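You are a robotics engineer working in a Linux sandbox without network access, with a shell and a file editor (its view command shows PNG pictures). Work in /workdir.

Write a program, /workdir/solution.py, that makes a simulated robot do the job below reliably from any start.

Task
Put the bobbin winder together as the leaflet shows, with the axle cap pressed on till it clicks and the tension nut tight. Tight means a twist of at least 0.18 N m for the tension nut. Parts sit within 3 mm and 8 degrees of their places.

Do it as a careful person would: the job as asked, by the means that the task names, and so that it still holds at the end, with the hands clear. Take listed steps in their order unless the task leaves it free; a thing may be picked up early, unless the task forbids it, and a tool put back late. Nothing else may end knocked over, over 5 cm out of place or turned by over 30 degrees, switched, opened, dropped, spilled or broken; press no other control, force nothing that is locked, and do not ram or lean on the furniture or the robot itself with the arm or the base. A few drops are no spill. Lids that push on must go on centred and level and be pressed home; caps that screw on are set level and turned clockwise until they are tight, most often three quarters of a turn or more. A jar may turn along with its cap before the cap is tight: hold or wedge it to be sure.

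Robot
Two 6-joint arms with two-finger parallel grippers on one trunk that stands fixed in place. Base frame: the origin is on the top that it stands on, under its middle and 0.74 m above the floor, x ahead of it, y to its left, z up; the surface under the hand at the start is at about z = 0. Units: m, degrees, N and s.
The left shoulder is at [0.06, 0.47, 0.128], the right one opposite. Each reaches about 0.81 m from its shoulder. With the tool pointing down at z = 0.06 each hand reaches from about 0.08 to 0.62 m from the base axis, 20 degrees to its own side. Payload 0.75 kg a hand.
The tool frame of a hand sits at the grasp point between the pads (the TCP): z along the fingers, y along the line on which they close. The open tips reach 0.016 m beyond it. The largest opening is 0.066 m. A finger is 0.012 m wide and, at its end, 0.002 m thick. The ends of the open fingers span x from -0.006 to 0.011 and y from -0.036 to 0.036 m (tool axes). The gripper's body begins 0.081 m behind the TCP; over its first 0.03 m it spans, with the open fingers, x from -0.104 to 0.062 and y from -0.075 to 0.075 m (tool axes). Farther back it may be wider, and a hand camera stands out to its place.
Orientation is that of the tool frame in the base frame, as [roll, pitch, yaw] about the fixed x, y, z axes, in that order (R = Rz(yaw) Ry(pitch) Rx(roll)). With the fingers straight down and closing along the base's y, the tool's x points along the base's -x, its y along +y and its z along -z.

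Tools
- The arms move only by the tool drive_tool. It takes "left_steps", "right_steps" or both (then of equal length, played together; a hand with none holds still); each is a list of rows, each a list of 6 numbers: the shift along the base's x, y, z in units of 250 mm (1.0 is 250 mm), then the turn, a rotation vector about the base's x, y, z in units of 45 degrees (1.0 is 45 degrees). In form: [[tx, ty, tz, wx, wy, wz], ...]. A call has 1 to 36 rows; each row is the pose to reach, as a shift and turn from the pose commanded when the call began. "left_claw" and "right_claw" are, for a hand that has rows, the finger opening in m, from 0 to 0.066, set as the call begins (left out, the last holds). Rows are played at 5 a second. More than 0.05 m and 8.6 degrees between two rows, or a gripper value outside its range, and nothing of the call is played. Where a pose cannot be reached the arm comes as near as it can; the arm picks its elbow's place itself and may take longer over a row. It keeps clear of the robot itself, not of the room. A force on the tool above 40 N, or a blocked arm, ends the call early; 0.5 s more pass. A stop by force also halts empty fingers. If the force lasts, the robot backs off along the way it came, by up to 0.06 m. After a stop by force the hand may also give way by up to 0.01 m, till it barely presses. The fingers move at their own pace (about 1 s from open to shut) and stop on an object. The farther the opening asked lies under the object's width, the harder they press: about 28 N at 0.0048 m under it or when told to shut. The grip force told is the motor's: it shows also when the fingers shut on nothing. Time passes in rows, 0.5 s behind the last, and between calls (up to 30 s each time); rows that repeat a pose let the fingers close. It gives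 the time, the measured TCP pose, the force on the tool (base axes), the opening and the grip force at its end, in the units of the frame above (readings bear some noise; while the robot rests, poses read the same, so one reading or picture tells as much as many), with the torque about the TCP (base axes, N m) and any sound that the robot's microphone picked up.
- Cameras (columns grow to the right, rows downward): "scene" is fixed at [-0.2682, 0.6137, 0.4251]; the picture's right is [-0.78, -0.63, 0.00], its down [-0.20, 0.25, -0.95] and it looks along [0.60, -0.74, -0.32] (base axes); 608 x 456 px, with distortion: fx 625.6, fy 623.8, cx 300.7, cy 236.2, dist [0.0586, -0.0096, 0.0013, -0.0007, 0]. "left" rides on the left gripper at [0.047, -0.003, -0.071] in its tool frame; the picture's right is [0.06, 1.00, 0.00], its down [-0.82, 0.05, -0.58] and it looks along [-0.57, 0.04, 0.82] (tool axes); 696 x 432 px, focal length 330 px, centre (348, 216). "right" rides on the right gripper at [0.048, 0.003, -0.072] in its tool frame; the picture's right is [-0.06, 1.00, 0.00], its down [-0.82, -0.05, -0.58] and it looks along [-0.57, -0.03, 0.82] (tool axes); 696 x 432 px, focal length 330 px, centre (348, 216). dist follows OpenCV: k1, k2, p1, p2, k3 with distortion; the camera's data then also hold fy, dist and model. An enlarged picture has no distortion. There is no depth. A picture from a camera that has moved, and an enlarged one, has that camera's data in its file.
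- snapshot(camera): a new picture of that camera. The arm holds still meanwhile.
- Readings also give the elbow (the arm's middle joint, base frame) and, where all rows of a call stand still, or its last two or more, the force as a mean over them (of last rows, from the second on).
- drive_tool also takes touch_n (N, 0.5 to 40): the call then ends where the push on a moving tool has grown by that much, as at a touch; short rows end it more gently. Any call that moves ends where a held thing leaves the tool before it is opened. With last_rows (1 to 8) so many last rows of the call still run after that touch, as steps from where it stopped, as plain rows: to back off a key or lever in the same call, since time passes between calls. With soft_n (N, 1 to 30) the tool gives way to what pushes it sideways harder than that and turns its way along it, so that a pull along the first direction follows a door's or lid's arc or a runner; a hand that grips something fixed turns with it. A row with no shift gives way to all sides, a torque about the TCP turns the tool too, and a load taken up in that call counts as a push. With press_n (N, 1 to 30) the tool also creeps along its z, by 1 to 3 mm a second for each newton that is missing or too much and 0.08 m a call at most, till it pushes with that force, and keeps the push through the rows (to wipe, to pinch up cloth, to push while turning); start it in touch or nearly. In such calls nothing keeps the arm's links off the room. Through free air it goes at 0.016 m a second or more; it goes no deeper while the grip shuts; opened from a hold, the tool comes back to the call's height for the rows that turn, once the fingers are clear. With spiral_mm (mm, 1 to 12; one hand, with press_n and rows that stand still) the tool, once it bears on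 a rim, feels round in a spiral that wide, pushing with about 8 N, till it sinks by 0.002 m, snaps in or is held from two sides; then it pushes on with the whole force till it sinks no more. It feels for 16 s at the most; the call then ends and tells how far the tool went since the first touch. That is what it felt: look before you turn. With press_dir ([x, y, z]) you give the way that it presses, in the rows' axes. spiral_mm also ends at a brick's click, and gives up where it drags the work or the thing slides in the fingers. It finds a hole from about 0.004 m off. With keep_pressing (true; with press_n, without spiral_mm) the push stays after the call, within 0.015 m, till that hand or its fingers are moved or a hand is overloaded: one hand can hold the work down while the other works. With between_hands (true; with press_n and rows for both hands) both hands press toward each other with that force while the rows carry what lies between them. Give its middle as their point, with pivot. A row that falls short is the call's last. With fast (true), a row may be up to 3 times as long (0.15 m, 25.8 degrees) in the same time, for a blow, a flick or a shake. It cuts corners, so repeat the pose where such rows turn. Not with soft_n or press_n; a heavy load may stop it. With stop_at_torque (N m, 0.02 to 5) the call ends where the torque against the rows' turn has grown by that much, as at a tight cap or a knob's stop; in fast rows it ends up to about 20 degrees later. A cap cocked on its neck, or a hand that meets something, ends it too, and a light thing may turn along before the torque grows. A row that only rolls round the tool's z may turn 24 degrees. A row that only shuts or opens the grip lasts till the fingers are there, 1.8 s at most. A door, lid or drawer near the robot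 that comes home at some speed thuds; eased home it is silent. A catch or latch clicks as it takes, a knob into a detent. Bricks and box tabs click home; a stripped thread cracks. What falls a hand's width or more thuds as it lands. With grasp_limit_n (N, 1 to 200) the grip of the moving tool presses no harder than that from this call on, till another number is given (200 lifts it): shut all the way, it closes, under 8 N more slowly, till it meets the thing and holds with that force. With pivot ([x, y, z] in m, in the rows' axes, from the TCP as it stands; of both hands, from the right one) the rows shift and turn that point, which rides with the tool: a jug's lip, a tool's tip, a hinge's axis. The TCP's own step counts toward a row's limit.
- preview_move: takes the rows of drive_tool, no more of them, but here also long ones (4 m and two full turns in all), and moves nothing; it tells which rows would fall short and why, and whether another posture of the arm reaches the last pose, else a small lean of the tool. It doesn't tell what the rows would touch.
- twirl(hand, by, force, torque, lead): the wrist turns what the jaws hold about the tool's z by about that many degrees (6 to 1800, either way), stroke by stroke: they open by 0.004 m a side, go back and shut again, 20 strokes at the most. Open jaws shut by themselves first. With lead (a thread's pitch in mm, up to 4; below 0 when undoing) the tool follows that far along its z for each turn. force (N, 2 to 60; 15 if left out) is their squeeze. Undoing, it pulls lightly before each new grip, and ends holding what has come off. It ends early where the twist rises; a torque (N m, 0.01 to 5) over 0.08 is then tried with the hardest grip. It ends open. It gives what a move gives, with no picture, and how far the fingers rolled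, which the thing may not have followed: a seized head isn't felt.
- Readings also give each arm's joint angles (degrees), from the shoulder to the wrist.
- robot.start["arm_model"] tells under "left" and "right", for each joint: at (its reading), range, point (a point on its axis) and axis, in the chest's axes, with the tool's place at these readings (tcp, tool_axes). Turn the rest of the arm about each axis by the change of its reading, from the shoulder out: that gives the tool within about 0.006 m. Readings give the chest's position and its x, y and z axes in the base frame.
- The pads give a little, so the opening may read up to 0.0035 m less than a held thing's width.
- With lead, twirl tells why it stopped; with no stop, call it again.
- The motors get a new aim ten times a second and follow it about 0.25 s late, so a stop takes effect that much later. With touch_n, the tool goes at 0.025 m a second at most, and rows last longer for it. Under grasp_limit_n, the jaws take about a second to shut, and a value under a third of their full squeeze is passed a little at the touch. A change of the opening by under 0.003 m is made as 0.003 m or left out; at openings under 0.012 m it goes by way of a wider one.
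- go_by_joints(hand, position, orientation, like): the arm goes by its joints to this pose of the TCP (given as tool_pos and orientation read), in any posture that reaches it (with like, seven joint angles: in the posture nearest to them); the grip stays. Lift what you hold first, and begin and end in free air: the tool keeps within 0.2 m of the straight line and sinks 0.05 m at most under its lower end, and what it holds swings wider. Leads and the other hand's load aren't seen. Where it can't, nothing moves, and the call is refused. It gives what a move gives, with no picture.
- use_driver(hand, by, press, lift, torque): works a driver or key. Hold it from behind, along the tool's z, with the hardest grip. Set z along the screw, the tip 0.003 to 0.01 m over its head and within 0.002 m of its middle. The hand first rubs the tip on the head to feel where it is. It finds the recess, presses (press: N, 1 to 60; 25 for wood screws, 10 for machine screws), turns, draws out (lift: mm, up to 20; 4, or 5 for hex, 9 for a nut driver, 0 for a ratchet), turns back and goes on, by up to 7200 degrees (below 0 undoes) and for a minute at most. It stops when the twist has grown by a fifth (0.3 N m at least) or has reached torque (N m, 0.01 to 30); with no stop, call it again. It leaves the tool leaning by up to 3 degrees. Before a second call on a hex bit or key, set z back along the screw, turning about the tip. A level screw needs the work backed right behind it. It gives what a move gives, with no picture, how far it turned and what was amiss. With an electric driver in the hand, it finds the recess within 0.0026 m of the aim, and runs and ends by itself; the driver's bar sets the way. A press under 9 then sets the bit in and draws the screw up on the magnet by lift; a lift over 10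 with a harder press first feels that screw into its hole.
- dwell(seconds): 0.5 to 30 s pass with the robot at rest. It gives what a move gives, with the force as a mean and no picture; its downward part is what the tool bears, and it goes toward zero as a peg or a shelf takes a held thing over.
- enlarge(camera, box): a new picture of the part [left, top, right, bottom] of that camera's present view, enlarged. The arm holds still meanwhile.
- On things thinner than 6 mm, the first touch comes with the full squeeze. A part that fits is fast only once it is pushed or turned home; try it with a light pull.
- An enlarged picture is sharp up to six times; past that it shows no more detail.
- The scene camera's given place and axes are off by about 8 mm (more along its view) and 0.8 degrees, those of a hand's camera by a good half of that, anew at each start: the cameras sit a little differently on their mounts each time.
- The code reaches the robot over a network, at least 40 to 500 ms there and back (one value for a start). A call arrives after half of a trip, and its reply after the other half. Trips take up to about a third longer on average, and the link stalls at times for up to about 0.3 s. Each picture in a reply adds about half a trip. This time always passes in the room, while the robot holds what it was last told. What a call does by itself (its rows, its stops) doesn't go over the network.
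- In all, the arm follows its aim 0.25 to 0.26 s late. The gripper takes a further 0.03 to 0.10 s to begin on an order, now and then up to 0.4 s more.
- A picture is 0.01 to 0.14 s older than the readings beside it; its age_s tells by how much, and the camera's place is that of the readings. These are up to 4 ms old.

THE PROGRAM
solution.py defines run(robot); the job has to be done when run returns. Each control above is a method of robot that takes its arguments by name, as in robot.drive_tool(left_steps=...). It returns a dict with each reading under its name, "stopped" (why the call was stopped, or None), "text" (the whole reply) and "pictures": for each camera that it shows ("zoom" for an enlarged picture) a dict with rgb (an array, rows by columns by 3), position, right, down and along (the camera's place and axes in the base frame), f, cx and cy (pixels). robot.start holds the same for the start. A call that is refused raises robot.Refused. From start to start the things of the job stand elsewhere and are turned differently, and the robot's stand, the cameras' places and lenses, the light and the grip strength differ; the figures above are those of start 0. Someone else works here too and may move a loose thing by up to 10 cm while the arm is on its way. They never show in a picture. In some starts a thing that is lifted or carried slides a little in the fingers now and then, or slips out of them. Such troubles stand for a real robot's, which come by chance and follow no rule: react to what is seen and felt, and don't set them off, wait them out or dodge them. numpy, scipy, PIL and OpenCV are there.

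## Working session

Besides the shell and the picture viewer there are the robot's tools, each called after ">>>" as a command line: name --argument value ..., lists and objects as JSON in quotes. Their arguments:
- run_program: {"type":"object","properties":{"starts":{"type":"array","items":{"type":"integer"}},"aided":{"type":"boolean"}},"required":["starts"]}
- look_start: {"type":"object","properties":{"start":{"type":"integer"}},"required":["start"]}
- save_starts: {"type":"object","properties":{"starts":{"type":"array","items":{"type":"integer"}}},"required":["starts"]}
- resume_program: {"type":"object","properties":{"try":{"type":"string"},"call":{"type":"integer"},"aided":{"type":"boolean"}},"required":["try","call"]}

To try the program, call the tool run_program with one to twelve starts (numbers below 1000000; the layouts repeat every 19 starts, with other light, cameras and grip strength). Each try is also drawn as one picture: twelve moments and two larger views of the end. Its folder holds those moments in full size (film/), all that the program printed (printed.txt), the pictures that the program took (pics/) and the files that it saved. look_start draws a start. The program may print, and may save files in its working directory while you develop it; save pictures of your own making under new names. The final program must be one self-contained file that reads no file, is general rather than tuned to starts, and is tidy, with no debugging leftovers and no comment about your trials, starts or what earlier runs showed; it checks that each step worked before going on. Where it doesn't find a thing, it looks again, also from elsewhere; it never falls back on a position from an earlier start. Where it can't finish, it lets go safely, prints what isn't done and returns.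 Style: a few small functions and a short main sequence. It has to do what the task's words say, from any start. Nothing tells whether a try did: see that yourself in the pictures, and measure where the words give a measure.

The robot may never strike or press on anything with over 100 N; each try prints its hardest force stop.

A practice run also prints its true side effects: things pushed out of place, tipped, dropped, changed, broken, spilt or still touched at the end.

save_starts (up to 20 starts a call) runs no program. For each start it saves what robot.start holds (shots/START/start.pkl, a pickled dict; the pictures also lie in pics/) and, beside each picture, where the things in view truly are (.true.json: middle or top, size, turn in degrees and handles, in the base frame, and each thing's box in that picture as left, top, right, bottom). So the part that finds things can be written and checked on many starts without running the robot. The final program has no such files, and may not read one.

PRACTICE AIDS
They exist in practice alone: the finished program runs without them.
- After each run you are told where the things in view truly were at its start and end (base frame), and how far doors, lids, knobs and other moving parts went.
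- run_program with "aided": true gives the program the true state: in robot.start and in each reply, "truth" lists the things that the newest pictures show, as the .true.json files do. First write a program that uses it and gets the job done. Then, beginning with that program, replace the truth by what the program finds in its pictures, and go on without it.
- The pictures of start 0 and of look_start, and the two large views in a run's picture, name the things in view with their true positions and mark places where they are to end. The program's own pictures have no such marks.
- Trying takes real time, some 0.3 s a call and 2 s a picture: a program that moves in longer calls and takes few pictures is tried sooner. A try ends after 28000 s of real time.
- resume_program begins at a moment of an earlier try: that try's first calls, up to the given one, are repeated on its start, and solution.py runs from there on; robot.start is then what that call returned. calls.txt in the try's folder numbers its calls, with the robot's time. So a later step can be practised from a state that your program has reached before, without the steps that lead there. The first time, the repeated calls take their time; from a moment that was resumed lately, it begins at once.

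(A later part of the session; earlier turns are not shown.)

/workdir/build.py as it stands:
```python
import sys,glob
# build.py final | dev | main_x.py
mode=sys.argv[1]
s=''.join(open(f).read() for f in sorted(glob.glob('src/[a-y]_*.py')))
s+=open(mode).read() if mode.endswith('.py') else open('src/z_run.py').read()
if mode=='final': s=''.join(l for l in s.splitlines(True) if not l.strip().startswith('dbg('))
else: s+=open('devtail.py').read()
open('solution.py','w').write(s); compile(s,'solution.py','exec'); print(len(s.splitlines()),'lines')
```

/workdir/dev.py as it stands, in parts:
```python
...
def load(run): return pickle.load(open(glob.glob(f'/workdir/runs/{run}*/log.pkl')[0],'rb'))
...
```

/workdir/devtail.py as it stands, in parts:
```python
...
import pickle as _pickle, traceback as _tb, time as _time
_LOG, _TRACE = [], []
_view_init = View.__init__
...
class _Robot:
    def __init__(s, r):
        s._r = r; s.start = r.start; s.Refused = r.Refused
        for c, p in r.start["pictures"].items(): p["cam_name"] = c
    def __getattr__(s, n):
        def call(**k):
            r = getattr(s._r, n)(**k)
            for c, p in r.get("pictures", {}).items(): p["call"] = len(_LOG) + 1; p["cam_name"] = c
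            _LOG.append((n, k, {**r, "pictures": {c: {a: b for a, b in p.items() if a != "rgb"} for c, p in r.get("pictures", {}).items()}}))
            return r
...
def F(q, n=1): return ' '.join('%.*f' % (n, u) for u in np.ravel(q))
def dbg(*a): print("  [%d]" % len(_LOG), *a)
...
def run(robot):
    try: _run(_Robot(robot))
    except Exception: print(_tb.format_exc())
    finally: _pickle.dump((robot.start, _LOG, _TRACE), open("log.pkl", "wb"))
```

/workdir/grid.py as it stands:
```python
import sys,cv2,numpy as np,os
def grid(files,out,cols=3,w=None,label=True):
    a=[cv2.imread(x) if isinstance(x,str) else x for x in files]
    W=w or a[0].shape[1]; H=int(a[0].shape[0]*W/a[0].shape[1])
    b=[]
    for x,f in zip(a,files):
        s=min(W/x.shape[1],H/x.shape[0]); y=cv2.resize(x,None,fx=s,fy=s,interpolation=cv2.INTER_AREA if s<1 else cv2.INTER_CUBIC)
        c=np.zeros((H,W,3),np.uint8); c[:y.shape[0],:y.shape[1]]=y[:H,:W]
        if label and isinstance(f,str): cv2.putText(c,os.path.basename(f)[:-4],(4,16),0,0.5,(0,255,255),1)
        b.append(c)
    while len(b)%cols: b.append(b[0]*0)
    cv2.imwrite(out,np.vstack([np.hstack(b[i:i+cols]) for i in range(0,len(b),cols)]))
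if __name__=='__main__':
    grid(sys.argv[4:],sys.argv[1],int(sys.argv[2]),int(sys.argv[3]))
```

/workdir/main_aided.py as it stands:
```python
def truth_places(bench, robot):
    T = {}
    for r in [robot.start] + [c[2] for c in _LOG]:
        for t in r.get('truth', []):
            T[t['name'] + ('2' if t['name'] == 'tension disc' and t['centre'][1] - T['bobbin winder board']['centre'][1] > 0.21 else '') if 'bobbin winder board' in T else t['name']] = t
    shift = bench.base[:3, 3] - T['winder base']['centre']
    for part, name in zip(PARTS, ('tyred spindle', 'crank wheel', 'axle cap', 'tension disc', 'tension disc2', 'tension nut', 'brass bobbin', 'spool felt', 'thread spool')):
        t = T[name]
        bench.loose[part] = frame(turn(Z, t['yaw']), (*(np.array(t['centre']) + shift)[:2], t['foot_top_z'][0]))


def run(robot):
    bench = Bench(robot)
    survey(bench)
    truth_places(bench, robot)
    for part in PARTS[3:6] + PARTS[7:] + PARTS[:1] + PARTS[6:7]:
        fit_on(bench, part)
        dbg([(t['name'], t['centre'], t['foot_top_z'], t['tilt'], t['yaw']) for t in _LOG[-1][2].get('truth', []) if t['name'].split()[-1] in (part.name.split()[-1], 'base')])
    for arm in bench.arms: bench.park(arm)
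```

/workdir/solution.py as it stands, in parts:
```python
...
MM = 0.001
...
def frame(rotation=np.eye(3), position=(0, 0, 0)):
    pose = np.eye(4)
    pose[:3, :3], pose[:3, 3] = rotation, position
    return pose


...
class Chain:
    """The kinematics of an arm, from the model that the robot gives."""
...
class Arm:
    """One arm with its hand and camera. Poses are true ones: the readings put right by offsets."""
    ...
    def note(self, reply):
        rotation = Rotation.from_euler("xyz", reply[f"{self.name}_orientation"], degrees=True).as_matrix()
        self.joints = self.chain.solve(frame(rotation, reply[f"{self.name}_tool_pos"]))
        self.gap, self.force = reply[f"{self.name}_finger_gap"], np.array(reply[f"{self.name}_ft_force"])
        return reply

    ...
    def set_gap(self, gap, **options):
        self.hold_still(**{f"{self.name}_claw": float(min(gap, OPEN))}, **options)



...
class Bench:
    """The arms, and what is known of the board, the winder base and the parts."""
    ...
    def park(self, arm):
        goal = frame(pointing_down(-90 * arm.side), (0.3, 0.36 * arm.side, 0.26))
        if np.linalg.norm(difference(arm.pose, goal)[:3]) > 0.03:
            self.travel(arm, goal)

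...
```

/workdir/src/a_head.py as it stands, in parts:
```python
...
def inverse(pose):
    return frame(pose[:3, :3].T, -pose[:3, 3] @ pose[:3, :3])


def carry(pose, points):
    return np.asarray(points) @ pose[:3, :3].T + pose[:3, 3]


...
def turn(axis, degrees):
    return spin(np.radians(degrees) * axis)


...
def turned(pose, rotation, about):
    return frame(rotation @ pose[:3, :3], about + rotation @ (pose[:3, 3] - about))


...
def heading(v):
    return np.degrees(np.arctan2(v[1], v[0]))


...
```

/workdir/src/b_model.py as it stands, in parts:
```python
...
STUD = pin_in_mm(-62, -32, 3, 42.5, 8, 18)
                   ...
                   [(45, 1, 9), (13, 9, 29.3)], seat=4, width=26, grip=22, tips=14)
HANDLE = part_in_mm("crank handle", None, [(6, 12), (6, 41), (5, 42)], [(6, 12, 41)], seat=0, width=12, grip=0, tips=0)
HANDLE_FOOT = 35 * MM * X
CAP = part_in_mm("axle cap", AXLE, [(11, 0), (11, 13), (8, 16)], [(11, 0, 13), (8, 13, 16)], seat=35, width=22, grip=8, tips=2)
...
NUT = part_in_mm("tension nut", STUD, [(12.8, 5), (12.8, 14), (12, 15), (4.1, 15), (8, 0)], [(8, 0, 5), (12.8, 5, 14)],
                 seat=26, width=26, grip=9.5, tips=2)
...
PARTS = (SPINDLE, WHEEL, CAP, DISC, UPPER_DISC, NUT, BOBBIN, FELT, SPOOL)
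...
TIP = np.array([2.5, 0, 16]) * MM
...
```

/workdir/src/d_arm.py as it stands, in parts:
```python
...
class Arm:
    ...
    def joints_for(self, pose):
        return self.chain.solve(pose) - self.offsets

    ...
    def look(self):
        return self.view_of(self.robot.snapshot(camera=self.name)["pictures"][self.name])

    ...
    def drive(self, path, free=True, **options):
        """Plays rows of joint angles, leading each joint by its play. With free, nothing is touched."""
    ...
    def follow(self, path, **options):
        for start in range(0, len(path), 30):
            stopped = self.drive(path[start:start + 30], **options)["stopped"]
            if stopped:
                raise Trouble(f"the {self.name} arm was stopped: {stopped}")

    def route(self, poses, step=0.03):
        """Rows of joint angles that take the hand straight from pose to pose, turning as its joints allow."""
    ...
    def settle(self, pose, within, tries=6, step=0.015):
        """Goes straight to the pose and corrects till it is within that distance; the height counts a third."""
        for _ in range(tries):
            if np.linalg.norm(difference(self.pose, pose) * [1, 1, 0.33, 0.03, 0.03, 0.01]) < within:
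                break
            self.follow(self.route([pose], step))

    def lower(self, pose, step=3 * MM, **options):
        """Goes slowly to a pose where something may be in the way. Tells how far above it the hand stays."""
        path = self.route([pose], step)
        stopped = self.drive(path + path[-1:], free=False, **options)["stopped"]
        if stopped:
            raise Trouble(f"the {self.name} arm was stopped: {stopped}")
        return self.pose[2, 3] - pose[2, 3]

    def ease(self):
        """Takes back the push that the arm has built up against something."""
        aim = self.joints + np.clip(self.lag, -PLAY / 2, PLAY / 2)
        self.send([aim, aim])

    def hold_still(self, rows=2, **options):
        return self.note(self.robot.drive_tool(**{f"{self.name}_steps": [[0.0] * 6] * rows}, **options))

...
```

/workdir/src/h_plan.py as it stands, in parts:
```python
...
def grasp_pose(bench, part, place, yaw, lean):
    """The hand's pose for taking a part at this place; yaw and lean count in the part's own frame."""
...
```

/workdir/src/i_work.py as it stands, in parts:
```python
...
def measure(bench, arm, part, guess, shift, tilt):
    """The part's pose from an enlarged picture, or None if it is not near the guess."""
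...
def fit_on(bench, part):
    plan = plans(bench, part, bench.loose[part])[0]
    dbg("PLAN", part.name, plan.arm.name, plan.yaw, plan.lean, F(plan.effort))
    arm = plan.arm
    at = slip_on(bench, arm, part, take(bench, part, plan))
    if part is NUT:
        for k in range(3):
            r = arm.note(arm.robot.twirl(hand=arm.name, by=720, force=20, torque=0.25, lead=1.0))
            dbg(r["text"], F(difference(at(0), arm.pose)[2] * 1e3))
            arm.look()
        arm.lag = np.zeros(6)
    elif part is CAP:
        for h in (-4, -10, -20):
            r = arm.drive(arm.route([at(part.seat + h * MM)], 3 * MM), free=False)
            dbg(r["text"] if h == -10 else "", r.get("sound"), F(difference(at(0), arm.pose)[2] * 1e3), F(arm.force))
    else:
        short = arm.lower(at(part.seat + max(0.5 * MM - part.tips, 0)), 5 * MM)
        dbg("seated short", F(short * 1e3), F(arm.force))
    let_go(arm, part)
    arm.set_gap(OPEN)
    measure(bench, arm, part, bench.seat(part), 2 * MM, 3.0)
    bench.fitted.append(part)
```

>>> run_program --starts '[3]' --aided true

```text
start 3: the program ran to its end; ended at 283 s after 149 calls; force stops 0; side effects: none; picture: runs/017_start3/film.png
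truly, at the start (base frame, m): winder base middle [0.292, -0.022, 0.042], turned -90.0 degrees; crank wheel middle [0.372, -0.238, 0.027], turned -110.0 degrees; tyred spindle middle [0.183, -0.088, 0.027], turned -105.0 degrees; brass bobbin middle [0.222, -0.192, 0.02], turned -90.0 degrees; tension disc middle [0.292, 0.228, 0.016], turned -90.0 degrees; tension disc middle [0.292, 0.158, 0.016], turned -90.0 degrees; spool felt middle [0.367, 0.228, 0.017], turned -90.0 degrees; thread spool middle [0.426, 0.203, 0.034], turned 70.0 degrees; axle cap middle [0.197, -0.011, 0.014], turned -30.0 degrees; tension nut middle [0.153, 0.124, 0.014], turned -60.0 degrees; bobbin winder board middle [0.292, -0.022, 0.009], turned -90.0 degrees; bobbin winder leaflet middle [0.577, -0.017, 0.133], turned -92.0 degrees
truly, at the end (base frame, m): winder base middle [0.292, -0.022, 0.042], turned -90.0 degrees; crank wheel middle [0.372, -0.238, 0.027], turned -110.0 degrees; tyred spindle middle [0.183, -0.088, 0.027], turned -105.0 degrees; brass bobbin middle [0.222, -0.192, 0.02], turned -90.0 degrees; tension disc middle [0.26, 0.039, 0.05], turned -117.0 degrees; tension disc middle [0.26, 0.039, 0.046], turned -111.0 degrees; spool felt middle [0.323, 0.056, 0.029], turned -166.0 degrees; thread spool middle [0.419, 0.146, 0.034], turned 69.0 degrees; axle cap middle [0.197, -0.011, 0.014], turned -30.0 degrees; tension nut middle [0.26, 0.04, 0.065], turned 129.0 degrees; bobbin winder leaflet middle [0.577, -0.017, 0.133], turned -92.0 degrees; bobbin winder board middle [0.292, -0.022, 0.009], turned -90.0 degrees; blue toddler t-shirt middle [0.339, -0.506, 0.032], its own corners (two of the hem, then the upper outer ends) [[0.418, -0.502, 0.001], [0.346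, -0.51, 0.001], [0.29, -0.408, 0.001], [0.394, -0.583, 0.001]], the middle of its top edge [0.255, -0.483, 0.005], 20% lying open
: 0.0245
left_grasp_force: 16.2
left_joint angles: [66.2, 27.6, 0.0, 80.4, -3.9, 74.0, -175.3]
left_elbow: [0.1381, 0.2949, 0.3658]
right_tool_pos: [0.2871, -0.3592, 0.2695]
right_orientation: [174.5, 3.5, -86.6]
right_ft_force: [-0.1, 0.0, 0.2]
right_wrist_torque: [0.04, 0.01, -0.02]
right_finger_gap: 0.066
right_grasp_force: 0.2
right_joint angles: [22.1, -17.1, 0.0, 100.3, 5.1, 100.9, -70.8]
right_elbow: [0.0307, -0.482, 0.4321]
chest position: [-0.0, -0.0, 0.1279]
chest axes: [[1.0, 0.0, 0.0], [0.0, 1.0, 0.0], [0.0, 0.0, 1.0]]
fingers rolled: 3.0
strokes: 3
stopped: the arm has no room for the strokes 30.0
  [113] measure tension nut moved -0.4 0.4 6.5 tilt 0.5 share 0.68 123
  [113] [('winder base', [0.292, -0.022, 0.042], [0.006, 0.078], 0, -90.0), ('tension nut', [0.26, 0.04, 0.065], [0.058, 0.073], 0, 129.0)]
  [113] PLAN spool felt left 45 0 0.0
  [117] measure spool felt moved 0.7 -0.6 -0.6 tilt 0.4 share 0.77 197
  [119] measure spool felt moved 0.1 -0.4 0.2 tilt 0.4 share 0.87 222
  [125] at grasp 0.4 -0.2 0.0
  [126] gap 38.5
  [128] measure spool felt moved -0.5 0.2 0.2 tilt 0.8 share 0.89 182
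  [128] in hand 2.8 0.1 10.5 axis -0.4 -0.6 gap 38.5
  [130] measure spool felt moved -0.1 0.5 -0.2 tilt 1.9 share 0.92 186
  [130] in hand 2.8 0.0 10.6 axis -0.4 -0.5 gap 38.5
  [132] base moved -0.4 -0.6 -0.3 0.12 0.56 -0.27 share 0.88 236 sd 0.06 0.07 0.20
  [139] over pin 0.1 -0.4 -0.2
  [140] lowered -0.5 -0.4 -0.5 force 1.0 -1.9 3.9
  [141] seated short 0.8 1.7 -1.7 3.5
  [146] measure spool felt moved -1.0 0.1 -0.3 tilt 3.2 share 0.73 182
  [146] [('winder base', [0.292, -0.022, 0.042], [0.006, 0.078], 0, -90.0), ('spool felt', [0.323, 0.056, 0.029], [0.026, 0.031], 0, -166.0)]
  [146] PLAN thread spool left 195 0 0.1
  [149] measure thread spool moved 0.9 -14.2 -0.1 tilt 1.9 share 0.19 54
Traceback (most recent call last):
  File "solution.py", line 1150, in run
    try: _run(_Robot(robot))
         ~~~~^^^^^^^^^^^^^^^
  File "solution.py", line 1107, in run
    fit_on(bench, part)
    ~~~~~~^^^^^^^^^^^^^
  File "solution.py", line 1072, in fit_on
    at = slip_on(bench, arm, part, take(bench, part, plan))
                                   ~~~~^^^^^^^^^^^^^^^^^^^
  File "solution.py", line 1018, in take
    look_again(np.array([6, 6, 4]) * MM)
    ~~~~~~~~~~^^^^^^^^^^^^^^^^^^^^^^^^^^
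  File "solution.py", line 1012, in look_again
    raise Trouble(f"the {part.name} is not where it was")
<run_path>.Trouble: the thread spool is not where it was
```

```bash
cd /workdir && cut -c1-200 runs/017_start3/printed.txt | grep -v '^right\|^chest\|^left_elbow' | head -100
```

```text
  [31] calib 13 -0.1 0.1 -0.0 0.5 -1.7 -2.1 | 1.7 -0.1 -0.1 -4.0 -2.2 4.5 | tilt -0.2 0.1 0.0 -0.1 0.1 0.1 rms 0.92 2.3 base 297.3 -23.3 26.0 -90.0
  [31] board 298.1 -23.5 1.5 0.1
  [31] PLAN tension disc left 30 0 0.0
  [35] measure tension disc moved 0.6 -1.0 -0.2 tilt 0.5 share 0.82 164
  [37] measure tension disc moved -0.4 -0.2 0.1 tilt 0.4 share 0.87 173
  [38] at grasp 0.1 -0.8 0.1
  [39] gap 27.8
  [41] measure tension disc moved 0.8 -1.2 2.2 tilt 0.5 share 0.82 117
  [41] in hand 1.4 0.0 8.1 axis -0.1 -0.5 gap 27.8
  [43] measure tension disc moved -0.1 0.2 -0.3 tilt 0.5 share 0.85 121
  [43] in hand 1.4 0.0 8.0 axis -0.2 -0.6 gap 27.8
  [45] base moved -0.1 -0.4 -0.1 0.23 -0.08 0.02 share 0.80 296 sd 0.05 0.06 0.11
  [52] over pin -0.9 -0.1 0.2
  [53] lowered 0.1 -0.3 0.7 force 1.5 -3.1 3.6
  [54] seated short -0.9 0.9 -1.1 3.4
  [59] measure tension disc moved 0.3 -0.7 0.3 tilt 0.5 share 0.79 158
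  [59] [('winder base', [0.292, -0.022, 0.042], [0.006, 0.078], 0, -90.0), ('tension disc', [0.292, 0.228, 0.016], [0.014, 0.018], 0, -90.0), ('tension disc', [0.26, 0.04, 0.046], [0.044, 0.048], 0, -
  [59] PLAN second tension disc left 45 0 0.0
  [62] measure second tension disc moved 1.0 -0.9 0.0 tilt 0.4 share 0.86 172
  [64] measure second tension disc moved 0.1 -0.4 -0.1 tilt 0.5 share 0.88 176
  [68] at grasp 0.0 0.7 -1.0
  [69] gap 28.5
  [71] measure second tension disc moved 0.2 -0.4 -2.4 tilt 1.8 share 0.62 93
  [71] in hand 1.1 0.2 11.7 axis -1.2 1.6 gap 28.5
  [73] measure second tension disc moved -0.7 1.1 1.2 tilt 0.4 share 0.84 125
  [73] in hand 2.1 0.0 10.4 axis -0.4 0.9 gap 28.5
  [75] base moved 0.0 -0.1 0.2 0.01 -0.15 0.05 share 0.80 242 sd 0.06 0.09 0.11
  [77] over pin -0.5 0.1 -0.6
  [78] lowered -0.2 -0.7 0.1 force 2.0 -3.5 3.4
  [79] seated short 0.4 2.5 -2.1 4.2
  [84] measure second tension disc moved 0.5 -0.7 0.3 tilt 0.5 share 0.85 170
  [84] [('winder base', [0.292, -0.022, 0.042], [0.006, 0.078], 0, -90.0), ('tension disc', [0.26, 0.04, 0.05], [0.048, 0.052], 0, -117.0), ('tension disc', [0.26, 0.04, 0.046], [0.044, 0.048], 0, -11
  [84] PLAN tension nut left 15 0 0.8
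  [87] measure tension nut moved -0.1 -1.2 1.9 tilt 0.2 share 0.66 120
  [89] measure tension nut moved 0.0 -0.5 -1.2 tilt 0.5 share 0.64 115
  [91] at grasp 0.5 0.5 -0.7
  [92] gap 24.3
  [94] measure tension nut moved -0.5 -0.4 0.0 tilt 0.5 share 0.67 84
  [94] in hand 2.4 -0.1 17.3 axis -0.1 0.3 gap 24.3
  [96] measure tension nut moved -0.4 0.5 0.0 tilt 0.8 share 0.67 85
  [96] in hand 2.4 -0.0 17.3 axis -0.2 0.2 gap 24.3
  [98] base moved -0.0 0.2 -0.1 0.03 -0.04 0.01 share 0.80 234 sd 0.06 0.08 0.11
  [101] over pin 0.2 -0.3 -0.6
  [102] lowered -0.0 -1.4 2.8 force 1.3 -1.7 4.3
  [103] clock: 176.7
left_tool_pos: [0.2622, 0.0457, 0.0743]
left_orientation: [-178.0, 1.9, -61.0]
left_ft_force: [1.1, -0.1, 0.5]
left_wrist_torque: [-0.19, 0.08, 0.19]
left_finger_gap: 0.0245
left_grasp_force: 18.2
left_joint angles: [65.3, 27.6, 0.0, 80.4, -1.9, 74.1, -175.2]
fingers rolled: 143.0
strokes: 5
stopped: the arm has no room for the strokes 29.8
  [105] clock: 199.7
left_tool_pos: [0.2625, 0.0448, 0.0745]
left_orientation: [-177.1, 1.6, -61.7]
left_ft_force: [1.4, -1.4, 1.8]
left_wrist_torque: [0.01, 0.26, 0.0]
left_finger_gap: 0.0245
left_grasp_force: 16.1
left_joint angles: [65.7, 27.6, 0.0, 80.3, -2.9, 73.9, -175.2]
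fingers rolled: 3.0
strokes: 3
stopped: the arm has no room for the strokes 30.0
  [107] clock: 228.9
left_tool_pos: [0.2622, 0.0451, 0.0746]
left_orientation: [-176.1, 1.7, -62.5]
left_ft_force: [3.8, -5.3, 3.0]
left_wrist_torque: [0.03, 0.26, 0.01]
left_finger_gap: 0.0245
left_grasp_force: 16.2
left_joint angles: [66.2, 27.6, 0.0, 80.4, -3.9, 74.0, -175.3]
fingers rolled: 3.0
strokes: 3
stopped: the arm has no room for the strokes 30.0
  [113] measure tension nut moved -0.4 0.4 6.5 tilt 0.5 share 0.68 123
  [113] [('winder base', [0.292, -0.022, 0.042], [0.006, 0.078], 0, -90.0), ('tension nut', [0.26, 0.04, 0.065], [0.058, 0.073], 0, 129.0)]
  [113] PLAN spool felt left 45 0 0.0
  [117] measure spool felt moved 0.7 -0.6 -0.6 tilt 0.4 share 0.77 197
  [119] measure spool felt moved 0.1 -0.4 0.2 tilt 0.4 share 0.87 222
  [125] at grasp 0.4 -0.2 0.0
  [126] gap 38.5
  [128] measure spool felt moved -0.5 0.2 0.2 tilt 0.8 share 0.89 182
  [128] in hand 2.8 0.1 10.5 axis -0.4 -0.6 gap 38.5
  [130] measure spool felt moved -0.1 0.5 -0.2 tilt 1.9 share 0.92 186
  [130] in hand 2.8 0.0 10.6 axis -0.4 -0.5 gap 38.5
  [132] base moved -0.4 -0.6 -0.3 0.12 0.56 -0.27 share 0.88 236 sd 0.06 0.07 0.20
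  [139] over pin 0.1 -0.4 -0.2
  [140] lowered -0.5 -0.4 -0.5 force 1.0 -1.9 3.9
  [141] seated short 0.8 1.7 -1.7 3.5
  [146] measure spool felt moved -1.0 0.1 -0.3 tilt 3.2 share 0.73 182
  [146] [('winder base', [0.292, -0.022, 0.042], [0.006, 0.078], 0, -90.0), ('spool felt', [0.323, 0.056, 0.029], [0.026, 0.031], 0, -166.0)]
  [146] PLAN thread spool left 195 0 0.1
  [149] measure thread spool moved 0.9 -14.2 -0.1 tilt 1.9 share 0.19 54
Traceback (most recent call last):
  File "solution.py", line 1150, in run
    try: _run(_Robot(robot))
         ~~~~^^^^^^^^^^^^^^^
```

```bash
cd /workdir && sed -n 98,104p runs/017_start3/calls.txt; cat > main_t.py <<'EOF'
def run(robot):
    def rep(r):
        T = [(t['name'][-4:], t['centre'], t['yaw'], t['tilt']) for t in r.get('truth', []) if t['name'] in ('tension nut', 'winder base')]
        extra = [l for l in r['text'].splitlines() if not l.startswith(('left_', 'right', 'chest', 'clock'))]
        dbg(r['clock'], r['left_tool_pos'], r['left_orientation'], r['left_joint angles'][6], r['left_finger_gap'], r['left_grasp_force'], r['left_ft_force'], r['left_wrist_torque'], extra, T)
    robot.snapshot(camera='left')
    rep(robot.drive_tool(left_steps=[[0] * 6] * 2, left_claw=0.035))
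    dbg(robot.start['left_joint angles'], [k for k in robot.start])
    n = int(abs(robot.start['left_joint angles'][6] - 60) / 8) + 1
    rep(robot.drive_tool(left_steps=[[0, 0, 0, 0, 0, (60 - robot.start['left_joint angles'][6]) / 45 * (k + 1) / n] for k in range(n)]))
    for k in range(9):
        r = robot.twirl(hand='left', by=360, force=20, torque=0.25, lead=1.0)
        rep(r)
        rep(robot.dwell(seconds=0.5))
        robot.snapshot(camera='left')
EOF
python3 build.py main_t.py
```

```text
98 136.5 s enlarge
99 138.3 s drive_tool
100 139.1 s drive_tool
101 139.9 s drive_tool
102 141.3 s drive_tool
103 176.7 s twirl
104 176.7 s snapshot
1148 lines
```

>>> resume_program --try "017_start3" --call 102 --aided true

```text
start 3: the program ran to its end; ended at 366 s after 30 calls; force stops 0; side effects: bw base is still touched; bw disc0 is still touched; bw disc1 is still touched; picture: runs/018_start3/film.png
truly, at the start (base frame, m): winder base middle [0.292, -0.022, 0.042], turned -90.0 degrees; crank wheel middle [0.372, -0.238, 0.027], turned -110.0 degrees; tyred spindle middle [0.183, -0.088, 0.027], turned -105.0 degrees; brass bobbin middle [0.222, -0.192, 0.02], turned -90.0 degrees; tension disc middle [0.292, 0.228, 0.016], turned -90.0 degrees; tension disc middle [0.292, 0.158, 0.016], turned -90.0 degrees; spool felt middle [0.367, 0.228, 0.017], turned -90.0 degrees; thread spool middle [0.426, 0.203, 0.034], turned 70.0 degrees; axle cap middle [0.197, -0.011, 0.014], turned -30.0 degrees; tension nut middle [0.153, 0.124, 0.014], turned -60.0 degrees; bobbin winder board middle [0.292, -0.022, 0.009], turned -90.0 degrees; bobbin winder leaflet middle [0.577, -0.017, 0.133], turned -92.0 degrees
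truly, at the end (base frame, m): winder base middle [0.292, -0.023, 0.042], turned -90.0 degrees; crank wheel middle [0.372, -0.238, 0.027], turned -110.0 degrees; tyred spindle middle [0.183, -0.088, 0.027], turned -105.0 degrees; brass bobbin middle [0.222, -0.192, 0.02], turned -90.0 degrees; tension disc middle [0.259, 0.039, 0.05], turned -107.0 degrees; tension disc middle [0.259, 0.039, 0.046], turned -101.0 degrees; spool felt middle [0.367, 0.228, 0.017], turned -90.0 degrees; thread spool middle [0.426, 0.203, 0.034], turned 70.0 degrees; axle cap middle [0.197, -0.011, 0.014], turned -30.0 degrees; tension nut middle [0.26, 0.039, 0.065], turned 89.0 degrees; bobbin winder board middle [0.292, -0.022, 0.009], turned -90.0 degrees; blue toddler t-shirt middle [0.339, -0.506, 0.032], its own corners (two of the hem, then the upper outer ends) [[0.418, -0.502, 0.001], [0.346, -0.51, 0.001], [0.29, -0.408, 0.001], [0.394, -0.583, 0.001]], the middle of its top edge [0.255, -0.483, 0.005], 20% lying open; bobbin winder leaflet middle [0.577, -0.017, 0.133], turned -92.0 degrees
0, 0), (' nut', [0.26, 0.039, 0.065], 89.0, 0)]
  [16] 351.4 [0.2506, 0.0426, 0.0433] [-176.9, 5.3, -63.5] -175.6 0.0473 17.1 [-3.5, 6.3, 0.3] [-0.18, 0.19, -0.29] ['fingers rolled: 0.0', 'strokes: 0', 'stopped: the jaws are shut, and hold nothing'] [('base', [0.292, -0.023, 0.042], -90.0, 0), (' nut', [0.26, 0.039, 0.065], 89.0, 0)]
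  [17] 352.5 [0.2505, 0.0427, 0.0432] [-177.0, 5.4, -63.4] -175.6 0.047 27.3 [-2.1, 0.6, 2.2] [0.11, 0.18, -0.19] [] [('base', [0.292, -0.023, 0.042], -90.0, 0), (' nut', [0.26, 0.039, 0.065], 89.0, 0)]
  [19] 354.7 [0.2506, 0.0427, 0.0433] [-177.0, 5.4, -63.4] -175.6 0.0473 17.1 [-4.8, 7.2, -0.1] [-0.17, 0.16, -0.26] ['fingers rolled: 0.0', 'strokes: 0', 'stopped: the jaws are shut, and hold nothing'] [('base', [0.292, -0.023, 0.042], -90.0, 0), (' nut', [0.26, 0.039, 0.065], 89.0, 0)]
  [20] 355.8 [0.2505, 0.0427, 0.0433] [-177.0, 5.4, -63.4] -175.6 0.047 27.5 [-3.4, 5.9, 0.8] [-0.23, 0.3, -0.24] [] [('base', [0.292, -0.023, 0.042], -90.0, 0), (' nut', [0.26, 0.039, 0.065], 89.0, 0)]
  [22] 357.9 [0.2506, 0.0427, 0.0433] [-177.0, 5.4, -63.4] -175.6 0.0473 17.4 [-2.6, 5.0, 1.3] [-0.19, 0.27, -0.28] ['fingers rolled: 0.0', 'strokes: 0', 'stopped: the jaws are shut, and hold nothing'] [('base', [0.292, -0.023, 0.042], -90.0, 0), (' nut', [0.26, 0.039, 0.065], 89.0, 0)]
  [23] 359.0 [0.2505, 0.0427, 0.0433] [-177.1, 5.4, -63.3] -175.6 0.047 27.7 [-1.3, 0.2, 2.3] [0.18, 0.25, -0.27] [] [('base', [0.292, -0.023, 0.042], -90.0, 0), (' nut', [0.26, 0.039, 0.065], 89.0, 0)]
  [25] 361.2 [0.2506, 0.0427, 0.0433] [-177.1, 5.4, -63.4] -175.7 0.047 16.7 [-0.6, 1.3, 2.6] [0.07, 0.13, -0.13] ['fingers rolled: 0.0', 'strokes: 0', 'stopped: the jaws are shut, and hold nothing'] [('base', [0.292, -0.023, 0.042], -90.0, 0), (' nut', [0.26, 0.039, 0.065], 89.0, 0)]
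  [26] 362.2 [0.2506, 0.0427, 0.0434] [-177.1, 5.4, -63.4] -175.7 0.047 27.7 [-3.5, 7.2, 0.7] [-0.22, 0.33, -0.19] [] [('base', [0.292, -0.023, 0.042], -90.0, 0), (' nut', [0.26, 0.039, 0.065], 89.0, 0)]
  [28] 364.5 [0.2506, 0.0427, 0.0433] [-177.2, 5.4, -63.4] -175.7 0.047 17.2 [0.9, -2.5, 3.8] [0.14, 0.18, -0.17] ['fingers rolled: 0.0', 'strokes: 0', 'stopped: the jaws are shut, and hold nothing'] [('base', [0.292, -0.023, 0.042], -90.0, 0), (' nut', [0.26, 0.039, 0.065], 89.0, 0)]
  [29] 365.5 [0.2506, 0.0427, 0.0433] [-177.2, 5.4, -63.4] -175.8 0.047 27.1 [0.5, -2.8, 4.5] [0.17, 0.2, -0.13] [] [('base', [0.292, -0.023, 0.042], -90.0, 0), (' nut', [0.26, 0.039, 0.065], 89.0, 0)]
```

```bash
cd /workdir && cut -c1-330 runs/018_start3/printed.txt | head -12; ls runs/018_start3/pics | head -20
```

```text
  [2] 143.4 [0.2646, 0.0402, 0.0834] [178.8, -1.5, 106.6] -8.0 0.0352 0.1 [2.0, -3.2, 1.0] [0.09, 0.15, 0.01] ["left joints allow a turn about the tool's z of: [160.0, -180.0]"] [('base', [0.292, -0.022, 0.042], -90.0, 0), (' nut', [0.26, 0.04, 0.065], -90.0, 0)]
  [2] [65.1, 27.7, 0.0, 78.3, -1.2, 75.5, -8.0] ['stopped', 'text', 'clock', 'left_tool_pos', 'left_orientation', 'left_ft_force', 'left_wrist_torque', 'left_finger_gap', 'left_grasp_force', 'left_joint angles', 'left_elbow', 'right_tool_pos', 'right_orientation', 'right_ft_force', 'right_wrist_torque', 'right_finger_gap', 'righ
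  [3] 145.9 [0.2601, 0.0397, 0.0793] [178.2, -1.1, 174.0] 59.0 0.0355 0.5 [0.4, 0.4, 2.4] [0.15, 0.01, -0.13] ["left joints allow a turn about the tool's z of: [230.0, -110.0]"] [('base', [0.292, -0.022, 0.042], -90.0, 0), (' nut', [0.26, 0.04, 0.065], -89.0, 0)]
  [4] 216.1 [0.2611, 0.0436, 0.0615] [-178.0, 2.9, -61.0] -175.1 0.066 0.0 [1.3, -1.4, 2.1] [0.09, 0.1, 0.07] ['fingers rolled: 190.0', 'strokes: 6'] [('base', [0.292, -0.022, 0.042], -90.0, 0), (' nut', [0.26, 0.04, 0.065], 89.0, 0)]
  [5] 217.1 [0.261, 0.0436, 0.0613] [-178.0, 2.9, -61.1] -175.1 0.066 0.1 [0.6, -0.9, 2.9] [0.11, 0.09, 0.07] [] [('base', [0.292, -0.022, 0.042], -90.0, 0), (' nut', [0.26, 0.04, 0.065], 89.0, 0)]
  [7] 285.6 [0.2623, 0.0469, 0.0453] [-177.2, 3.4, -61.7] -175.4 0.065 0.0 [2.6, -1.6, 5.1] [0.0, 0.08, 0.11] ['fingers rolled: 3.0', 'strokes: 3'] [('base', [0.292, -0.022, 0.042], -90.0, 0), (' nut', [0.26, 0.04, 0.065], 89.0, 0)]
  [8] 286.7 [0.2623, 0.0469, 0.0453] [-177.2, 3.4, -61.7] -175.4 0.065 0.1 [2.1, -0.3, 4.3] [-0.04, 0.09, 0.11] [] [('base', [0.292, -0.022, 0.042], -90.0, 0), (' nut', [0.26, 0.04, 0.065], 89.0, 0)]
  [10] 344.9 [0.2505, 0.0424, 0.0431] [-176.6, 5.2, -63.3] -175.2 0.0475 17.8 [-3.0, 3.8, 2.1] [-0.15, 0.26, -0.11] ['fingers rolled: 1.0', 'strokes: 1', 'stopped: the grip shut on nothing'] [('base', [0.292, -0.023, 0.042], -90.0, 0), (' nut', [0.26, 0.039, 0.065], 89.0, 0)]
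  [11] 345.9 [0.2505, 0.0426, 0.0432] [-176.7, 5.3, -63.5] -175.4 0.0473 28.1 [-2.3, 2.8, 1.9] [-0.32, 0.34, -0.13] [] [('base', [0.292, -0.023, 0.042], -90.0, 0), (' nut', [0.26, 0.039, 0.065], 89.0, 0)]
  [13] 348.1 [0.2505, 0.0426, 0.0431] [-176.8, 5.3, -63.5] -175.5 0.0475 17.1 [-0.9, -1.4, 3.5] [0.18, 0.1, -0.18] ['fingers rolled: 0.0', 'strokes: 0', 'stopped: the jaws are shut, and hold nothing'] [('base', [0.292, -0.023, 0.042], -90.0, 0), (' nut', [0.26, 0.039, 0.065], 89.0, 0)]
  [14] 349.2 [0.2505, 0.0426, 0.0432] [-176.9, 5.3, -63.5] -175.6 0.0473 27.5 [-1.3, -2.0, 3.2] [0.11, 0.14, -0.2] [] [('base', [0.292, -0.023, 0.042], -90.0, 0), (' nut', [0.26, 0.039, 0.065], 89.0, 0)]
  [16] 351.4 [0.2506, 0.0426, 0.0433] [-176.9, 5.3, -63.5] -175.6 0.0473 17.1 [-3.5, 6.3, 0.3] [-0.18, 0.19, -0.29] ['fingers rolled: 0.0', 'strokes: 0', 'stopped: the jaws are shut, and hold nothing'] [('base', [0.292, -0.023, 0.042], -90.0, 0), (' nut', [0.26, 0.039, 0.065], 89.0, 0)]
124_left.json
124_left.png
131_left.json
131_left.png
135_left.json
135_left.png
139_left.json
139_left.png
142_left.json
142_left.png
145_left.json
145_left.png
148_left.json
148_left.png
151_left.json
151_left.png
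154_left.json
154_left.png
158_left.json
158_left.png
```

```bash
cd /workdir
python3 - <<'EOF'
s=open('devtail.py').read()
s=s.replace("_LOG, _TRACE = [], []","""_LOG, _TRACE, _BENCH, _STATES = [], [], [], {}
_bench_init = Bench.__init__
def _binit(self, robot):
    _bench_init(self, robot); _BENCH.append(self)
Bench.__init__ = _binit
def _state():
    b = _BENCH[0]
    return _pickle.loads(_pickle.dumps(dict(arms=[{k: v for k, v in vars(a).items() if k not in ('robot', 'chain', 'lens')} for a in b.arms], base=b.base, board=b.board,
                loose={p.name: v for p, v in b.loose.items()}, fitted=[p.name for p in b.fitted])))
def resumed(robot):
    import base64
    st, start = _pickle.loads(base64.b64decode(_RESUME)); b = Bench.__new__(Bench); b.arms = []; P = {p.name: p for p in PARTS}
    for d in st['arms']:
        a = Arm.__new__(Arm); vars(a).update(d); a.robot = robot; a.lens = {**start['pictures'][a.name], 'rgb': np.zeros((432, 696, 3), np.uint8)}
        a.chain = Chain(start['arm_model'][a.name], frame(position=start['chest position'])); b.arms.append(a)
    b.base, b.board, b.loose, b.fitted = st['base'], st['board'], {P[n]: v for n, v in st['loose'].items()}, [P[n] for n in st['fitted']]
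    _BENCH.append(b)
    return b""")
s=s.replace("            r = getattr(s._r, n)(**k)","            if _BENCH: _STATES[len(_LOG)] = _state()\n            r = getattr(s._r, n)(**k)")
s=s.replace("for c, p in r.start[\"pictures\"].items()","for c, p in r.start.get(\"pictures\", {}).items()")
s=s.replace("""    finally: _pickle.dump((robot.start, _LOG, _TRACE), open("log.pkl", "wb"))""","""    finally: _pickle.dump((robot.start, _LOG, _TRACE), open("log.pkl", "wb")); _pickle.dump(_STATES, open("states.pkl", "wb"))""")
open('devtail.py','w').write(s)
s=open('build.py').read()
s=s.replace("open('solution.py','w')","""if len(sys.argv)>2:
    import pickle,base64
    d=glob.glob(f'runs/{sys.argv[2]}*')[0]; start=pickle.load(open(d+'/log.pkl','rb'))[0]
    start={k:start[k] for k in('arm_model','chest position','pictures')}
    for p in start['pictures'].values(): p.pop('rgb')
    s+='_RESUME = %r\\n'%base64.b64encode(pickle.dumps((pickle.load(open(d+'/states.pkl','rb'))[int(sys.argv[3])],start)))
open('solution.py','w')""")
open('build.py','w').write(s)
s=open('src/b_model.py').read()
s=s.replace("[(6, 12), (6, 41), (5, 42)], [(6, 12, 41)], seat=0, width=12","[(7, 12), (7, 39.5), (4.5, 42)], [(7, 12, 39.5)], seat=0, width=14").replace("HANDLE_FOOT = 35 * MM","HANDLE_FOOT = 34 * MM")
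open('src/b_model.py','w').write(s)
s=open('src/i_work.py').read()
a=s.index("        for k in range(3):\n            r = arm.note(arm.robot.twirl"); b=s.index("    elif part is CAP")
s=s[:a]+"        return arm.set_gap(0)\n"+s[b:]
open('src/i_work.py','w').write(s)
s=open('main_aided.py').read()
s=s.replace("PARTS[3:6] + PARTS[7:] + PARTS[:1] + PARTS[6:7]","PARTS[3:6]").replace("    for arm in bench.arms: bench.park(arm)\n","")
open('main_aided.py','w').write(s)
EOF
python3 build.py main_aided.py
```

```text
1165 lines
```

>>> run_program --starts '[17]' --aided true

```text
start 17: the program ran to its end; ended at 142 s after 103 calls; force stops 0; side effects: bw nut is still touched; picture: runs/019_start17/film.png
truly, at the start (base frame, m): winder base middle [0.292, -0.072, 0.042], turned -90.0 degrees; crank wheel middle [0.363, -0.245, 0.027], turned 94.0 degrees; tyred spindle middle [0.195, -0.085, 0.027], turned -158.0 degrees; brass bobbin middle [0.222, -0.242, 0.02], turned -90.0 degrees; tension disc middle [0.292, 0.178, 0.016], turned -90.0 degrees; tension disc middle [0.292, 0.108, 0.016], turned -90.0 degrees; spool felt middle [0.367, 0.178, 0.017], turned -90.0 degrees; thread spool middle [0.419, -0.048, 0.034], turned 59.0 degrees; axle cap middle [0.196, -0.042, 0.014], turned -9.0 degrees; tension nut middle [0.269, 0.225, 0.014], turned -98.0 degrees; bobbin winder board middle [0.292, -0.072, 0.009], turned -90.0 degrees; bobbin winder leaflet middle [0.579, -0.096, 0.133], turned -89.0 degrees
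truly, at the end (base frame, m): winder base middle [0.292, -0.072, 0.042], turned -90.0 degrees; crank wheel middle [0.363, -0.245, 0.027], turned 94.0 degrees; tyred spindle middle [0.195, -0.085, 0.027], turned -158.0 degrees; brass bobbin middle [0.222, -0.242, 0.02], turned -90.0 degrees; tension disc middle [0.259, -0.01, 0.05], turned -119.0 degrees; tension disc middle [0.26, -0.009, 0.046], turned -110.0 degrees; spool felt middle [0.367, 0.178, 0.017], turned -90.0 degrees; thread spool middle [0.419, -0.048, 0.034], turned 59.0 degrees; axle cap middle [0.196, -0.042, 0.014], turned -9.0 degrees; tension nut middle [0.26, -0.011, 0.071], turned -166.0 degrees; bobbin winder board middle [0.292, -0.072, 0.009], turned -90.0 degrees; blue toddler t-shirt middle [0.339, -0.556, 0.032], its own corners (two of the hem, then the upper outer ends) [[0.418, -0.551, 0.001], [0.346, -0.56, 0.001], [0.29, -0.458, 0.001], [0.394, -0.633, 0.001]], the middle of its top edge [0.255, -0.533, 0.005], 20% lying open; bobbin winder leaflet middle [0.579, -0.096, 0.133], turned -89.0 degrees
1.0
  [43] gap 28.1
  [45] measure tension disc moved 0.4 -0.1 0.5 tilt 1.2 share 0.87 123
  [45] in hand 2.3 0.1 8.9 axis -1.0 0.0 gap 28.1
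  [47] measure tension disc moved -0.2 -0.4 -0.1 tilt 0.5 share 0.98 137
  [47] in hand 2.3 0.0 9.0 axis -1.0 0.2 gap 28.1
  [49] base moved -0.4 -0.6 -0.4 0.06 0.05 -0.06 share 0.77 298 sd 0.06 0.08 0.11
  [51] over pin 0.3 -0.0 0.2
  [52] lowered -0.4 0.6 0.6 force 1.0 -2.3 3.4
  [53] seated short 1.5 0.4 -2.7 4.2
  [58] measure tension disc moved -0.0 -0.2 0.4 tilt 0.3 share 0.86 173
  [58] [('winder base', [0.292, -0.072, 0.042], [0.006, 0.078], 0, -90.0), ('tension disc', [0.292, 0.178, 0.016], [0.014, 0.018], 0, -90.0), ('tension disc', [0.26, -0.01, 0.046], [0.044, 0.048], 0, -110.0)]
  [58] PLAN second tension disc left 45 0 0.0
  [61] measure second tension disc moved 0.7 -0.3 -0.9 tilt 0.7 share 0.86 174
  [63] measure second tension disc moved 0.0 -0.6 0.2 tilt 0.6 share 0.91 183
  [66] at grasp 0.8 -0.2 0.5
  [67] gap 28.4
  [69] measure second tension disc moved -0.2 0.1 0.2 tilt 1.2 share 0.92 130
  [69] in hand 3.5 -0.0 10.3 axis -1.0 0.3 gap 28.4
  [71] measure second tension disc moved -0.2 -0.3 0.3 tilt 0.8 share 0.96 137
  [71] in hand 3.6 0.0 10.2 axis -1.2 0.3 gap 28.4
  [73] base moved 0.0 -0.4 -0.0 0.07 -0.05 -0.01 share 0.76 237 sd 0.07 0.06 0.11
  [78] over pin 0.6 -0.1 0.2
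  [79] lowered -0.0 1.1 -0.1 force 0.8 -2.5 4.7
  [80] seated short 1.7 1.9 -4.1 2.6
  [85] measure second tension disc moved -0.4 0.1 0.5 tilt 0.3 share 0.86 174
  [85] [('winder base', [0.292, -0.072, 0.042], [0.006, 0.078], 0, -90.0), ('tension disc', [0.259, -0.01, 0.05], [0.048, 0.052], 0, -119.0), ('tension disc', [0.26, -0.009, 0.046], [0.044, 0.048], 0, -110.0)]
  [85] PLAN tension nut left 90 0 0.1
  [88] measure tension nut moved 1.0 0.1 0.4 tilt 0.3 share 0.70 128
  [90] measure tension nut moved 0.1 0.1 -0.8 tilt 0.7 share 0.69 127
  [91] at grasp -0.4 -0.4 -0.3
  [92] gap 24.8
  [94] measure tension nut moved 0.0 -0.3 0.7 tilt 0.3 share 0.73 92
  [94] in hand 2.0 -0.0 17.5 axis -0.1 0.2 gap 24.8
  [96] measure tension nut moved 0.4 -0.5 0.4 tilt 1.8 share 0.70 87
  [96] in hand 2.0 -0.0 17.5 axis -0.1 0.3 gap 24.8
  [98] base moved 0.2 0.0 -0.3 0.11 0.05 0.01 share 0.76 244 sd 0.07 0.05 0.12
  [101] over pin -0.2 0.2 -0.0
  [102] lowered -0.3 -0.5 1.1 force 0.7 -1.9 2.9
  [103] [('winder base', [0.292, -0.072, 0.042], [0.006, 0.078], 0, -90.0), ('tension nut', [0.26, -0.011, 0.071], [0.063, 0.078], 0, -166.0)]
```

```bash
cd /workdir && cat > main_t.py <<'EOF'
def run(robot):
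    bench = resumed(robot); arm = bench.arms[0]
    arm.look()
    def rep(tag):
        r = _LOG[-1][2]
        T = [(t['centre'][2] if 'nut' in t['name'] else t['centre'][:2], t['yaw']) for t in r.get('truth', []) if t['name'] in ('tension nut', 'winder base')]
        extra = [l for l in r['text'].splitlines() if not l.startswith(('left', 'right', 'chest', 'clock'))]
        dbg(tag, 'off', F((carry(inverse(bench.base), carry(arm.pose, TIP)) - STUD.foot) * 1e3), 'j6', F(np.degrees([arm.joints[5], arm.lag[5]])), 'F', F(arm.force), 'T', r['left_wrist_torque'][2], 'gap', F(arm.gap * 1e3), extra or '', T)
    def grip_at(height, yaw): return grasp_pose(bench, NUT, bench.base @ frame(position=STUD.foot + height * Z), yaw, 0)
    yaw = heading((inverse(bench.base) @ arm.pose)[:3, 0])
    arm.lower(grip_at(0.029, yaw)); rep('down')
    height = 0.0325
    for stroke in range(5):
        arm.ease(); arm.set_gap(0.036)
        yaw += 150 - np.degrees(arm.joints[5])
        arm.follow(arm.route([grip_at(height, yaw)])); arm.settle(grip_at(height, yaw), 0.7 * MM)
        p = measure(bench, arm, NUT, bench.base @ frame(position=STUD.foot + height * Z), 2 * MM, 2.0)
        if p is not None: height = (inverse(bench.base) @ p)[2, 3]
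        dbg('height', F(height * 1e3, 2))
        arm.set_gap(0); rep('shut')
        for k in range(6):
            yaw -= 50
            r = arm.drive(arm.route([grip_at(height - 0.002, yaw)]), free=False, stop_at_torque=0.25); rep('turn')
            if r['stopped']: break
        if r['stopped']: break
    for k in range(6):
        yaw = heading((inverse(bench.base) @ arm.pose)[:3, 0]) - 3
        arm.hold_still(); rep('still')
        arm.drive(arm.route([turned(arm.pose, turn(Z, -3), carry(bench.base, STUD.foot))]), free=False); rep('more')
EOF
python3 build.py main_t.py 019 102
```

```text
1177 lines
```

>>> resume_program --try "019_start17" --call 102 --aided true

```text
start 17: the program ran to its end; ended at 147 s after 2 calls; force stops 0; side effects: bw nut is still touched; picture: runs/020_start17/film.png
truly, at the start (base frame, m): winder base middle [0.292, -0.072, 0.042], turned -90.0 degrees; crank wheel middle [0.363, -0.245, 0.027], turned 94.0 degrees; tyred spindle middle [0.195, -0.085, 0.027], turned -158.0 degrees; brass bobbin middle [0.222, -0.242, 0.02], turned -90.0 degrees; tension disc middle [0.292, 0.178, 0.016], turned -90.0 degrees; tension disc middle [0.292, 0.108, 0.016], turned -90.0 degrees; spool felt middle [0.367, 0.178, 0.017], turned -90.0 degrees; thread spool middle [0.419, -0.048, 0.034], turned 59.0 degrees; axle cap middle [0.196, -0.042, 0.014], turned -9.0 degrees; tension nut middle [0.269, 0.225, 0.014], turned -98.0 degrees; bobbin winder board middle [0.292, -0.072, 0.009], turned -90.0 degrees; bobbin winder leaflet middle [0.579, -0.096, 0.133], turned -89.0 degrees
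truly, at the end (base frame, m): winder base middle [0.292, -0.067, 0.042], turned -91.0 degrees; crank wheel middle [0.363, -0.245, 0.027], turned 94.0 degrees; tyred spindle middle [0.195, -0.085, 0.027], turned -158.0 degrees; brass bobbin middle [0.222, -0.242, 0.02], turned -90.0 degrees; tension disc middle [0.261, -0.003, 0.05], turned -120.0 degrees; tension disc middle [0.261, -0.004, 0.046], turned -111.0 degrees; spool felt middle [0.367, 0.178, 0.017], turned -90.0 degrees; thread spool middle [0.419, -0.048, 0.034], turned 59.0 degrees; axle cap middle [0.196, -0.042, 0.014], turned -9.0 degrees; tension nut middle [0.261, -0.004, 0.065], turned -162.0 degrees; bobbin winder board middle [0.292, -0.072, 0.009], turned -90.0 degrees; blue toddler t-shirt middle [0.339, -0.556, 0.032], its own corners (two of the hem, then the upper outer ends) [[0.418, -0.551, 0.001], [0.346, -0.56, 0.001], [0.29, -0.458, 0.001], [0.394, -0.633, 0.001]], the middle of its top edge [0.255, -0.533, 0.005], 20% lying open; bobbin winder leaflet middle [0.579, -0.096, 0.133], turned -89.0 degrees
Traceback (most recent call last):
  File "solution.py", line 1174, in run
    try: _run(_Robot(robot))
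         ~~~~^^^^^^^^^^^^^^^
  File "solution.py", line 1097, in run
    arm.lower(grip_at(0.029, yaw)); rep('down')
    ~~~~~~~~~^^^^^^^^^^^^^^^^^^^^^
  File "solution.py", line 687, in lower
    raise Trouble(f"the {self.name} arm was stopped: {stopped}")
<run_path>.Trouble: the left arm was stopped: stopped in row 24 (left hand): the held thing left the tool; the commanded pose is now the measured one
```

```bash
cd /workdir && cut -c1-250 runs/020_start17/printed.txt | head -70
```

```text
Traceback (most recent call last):
  File "solution.py", line 1174, in run
    try: _run(_Robot(robot))
         ~~~~^^^^^^^^^^^^^^^
  File "solution.py", line 1097, in run
    arm.lower(grip_at(0.029, yaw)); rep('down')
    ~~~~~~~~~^^^^^^^^^^^^^^^^^^^^^
  File "solution.py", line 687, in lower
    raise Trouble(f"the {self.name} arm was stopped: {stopped}")
<run_path>.Trouble: the left arm was stopped: stopped in row 24 (left hand): the held thing left the tool; the commanded pose is now the measured one
```

```bash
cd /workdir && python3 - <<'EOF'
from dev import *
st,log,tr=load('020'); print([l for l in log[-1][2]['text'].splitlines() if not l.startswith('right')])
s=open('main_t.py').read()
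s=s.replace("heading((inverse(bench.base) @ arm.pose)[:3, 0])","heading(-(inverse(bench.base) @ arm.pose)[:3, 0])")
s=s.replace("arm.follow(arm.route([grip_at(height, yaw)]));","arm.follow([arm.joints_for(grip_at(height, y)) for y in np.linspace(old, yaw, int(abs(yaw - old) / 6) + 2)[1:]]);")
s=s.replace("        yaw += 150 - np","        old = yaw; yaw += 150 - np")
s=s.replace("arm.drive(arm.route([grip_at(height - 0.002, yaw)]), free","arm.drive([arm.joints_for(grip_at(height - 0.002, y)) for y in np.linspace(yaw + 50, yaw, 11)[1:]], free")
open('main_t.py','w').write(s)
EOF
python3 build.py main_t.py 019 102
```

```text
['clock: 147.3', 'left_tool_pos: [0.2407, -0.0226, 0.0799]', 'left_orientation: [178.2, -1.6, -121.9]', 'left_ft_force: [1.8, -4.2, 1.6]', 'left_wrist_torque: [0.09, 0.12, 0.07]', 'left_finger_gap: 0.0', 'left_grasp_force: 20.4', 'left_joint angles: [69.0, 37.6, 0.0, 61.9, 2.4, 80.9, 126.6]', 'left_elbow: [0.1431, 0.2551, 0.329]', "left joints allow a turn about the tool's z of: [300.0, -40.0]", 'chest position: [-0.0002, 0.0001, 0.1281]', 'chest axes: [[1.0, 0.0, 0.0], [0.0, 1.0, 0.0], [0.0, 0.0, 1.0]]', 'stopped in row 24 (left hand): the held thing left the tool; the commanded pose is now the measured one']
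1177 lines
```

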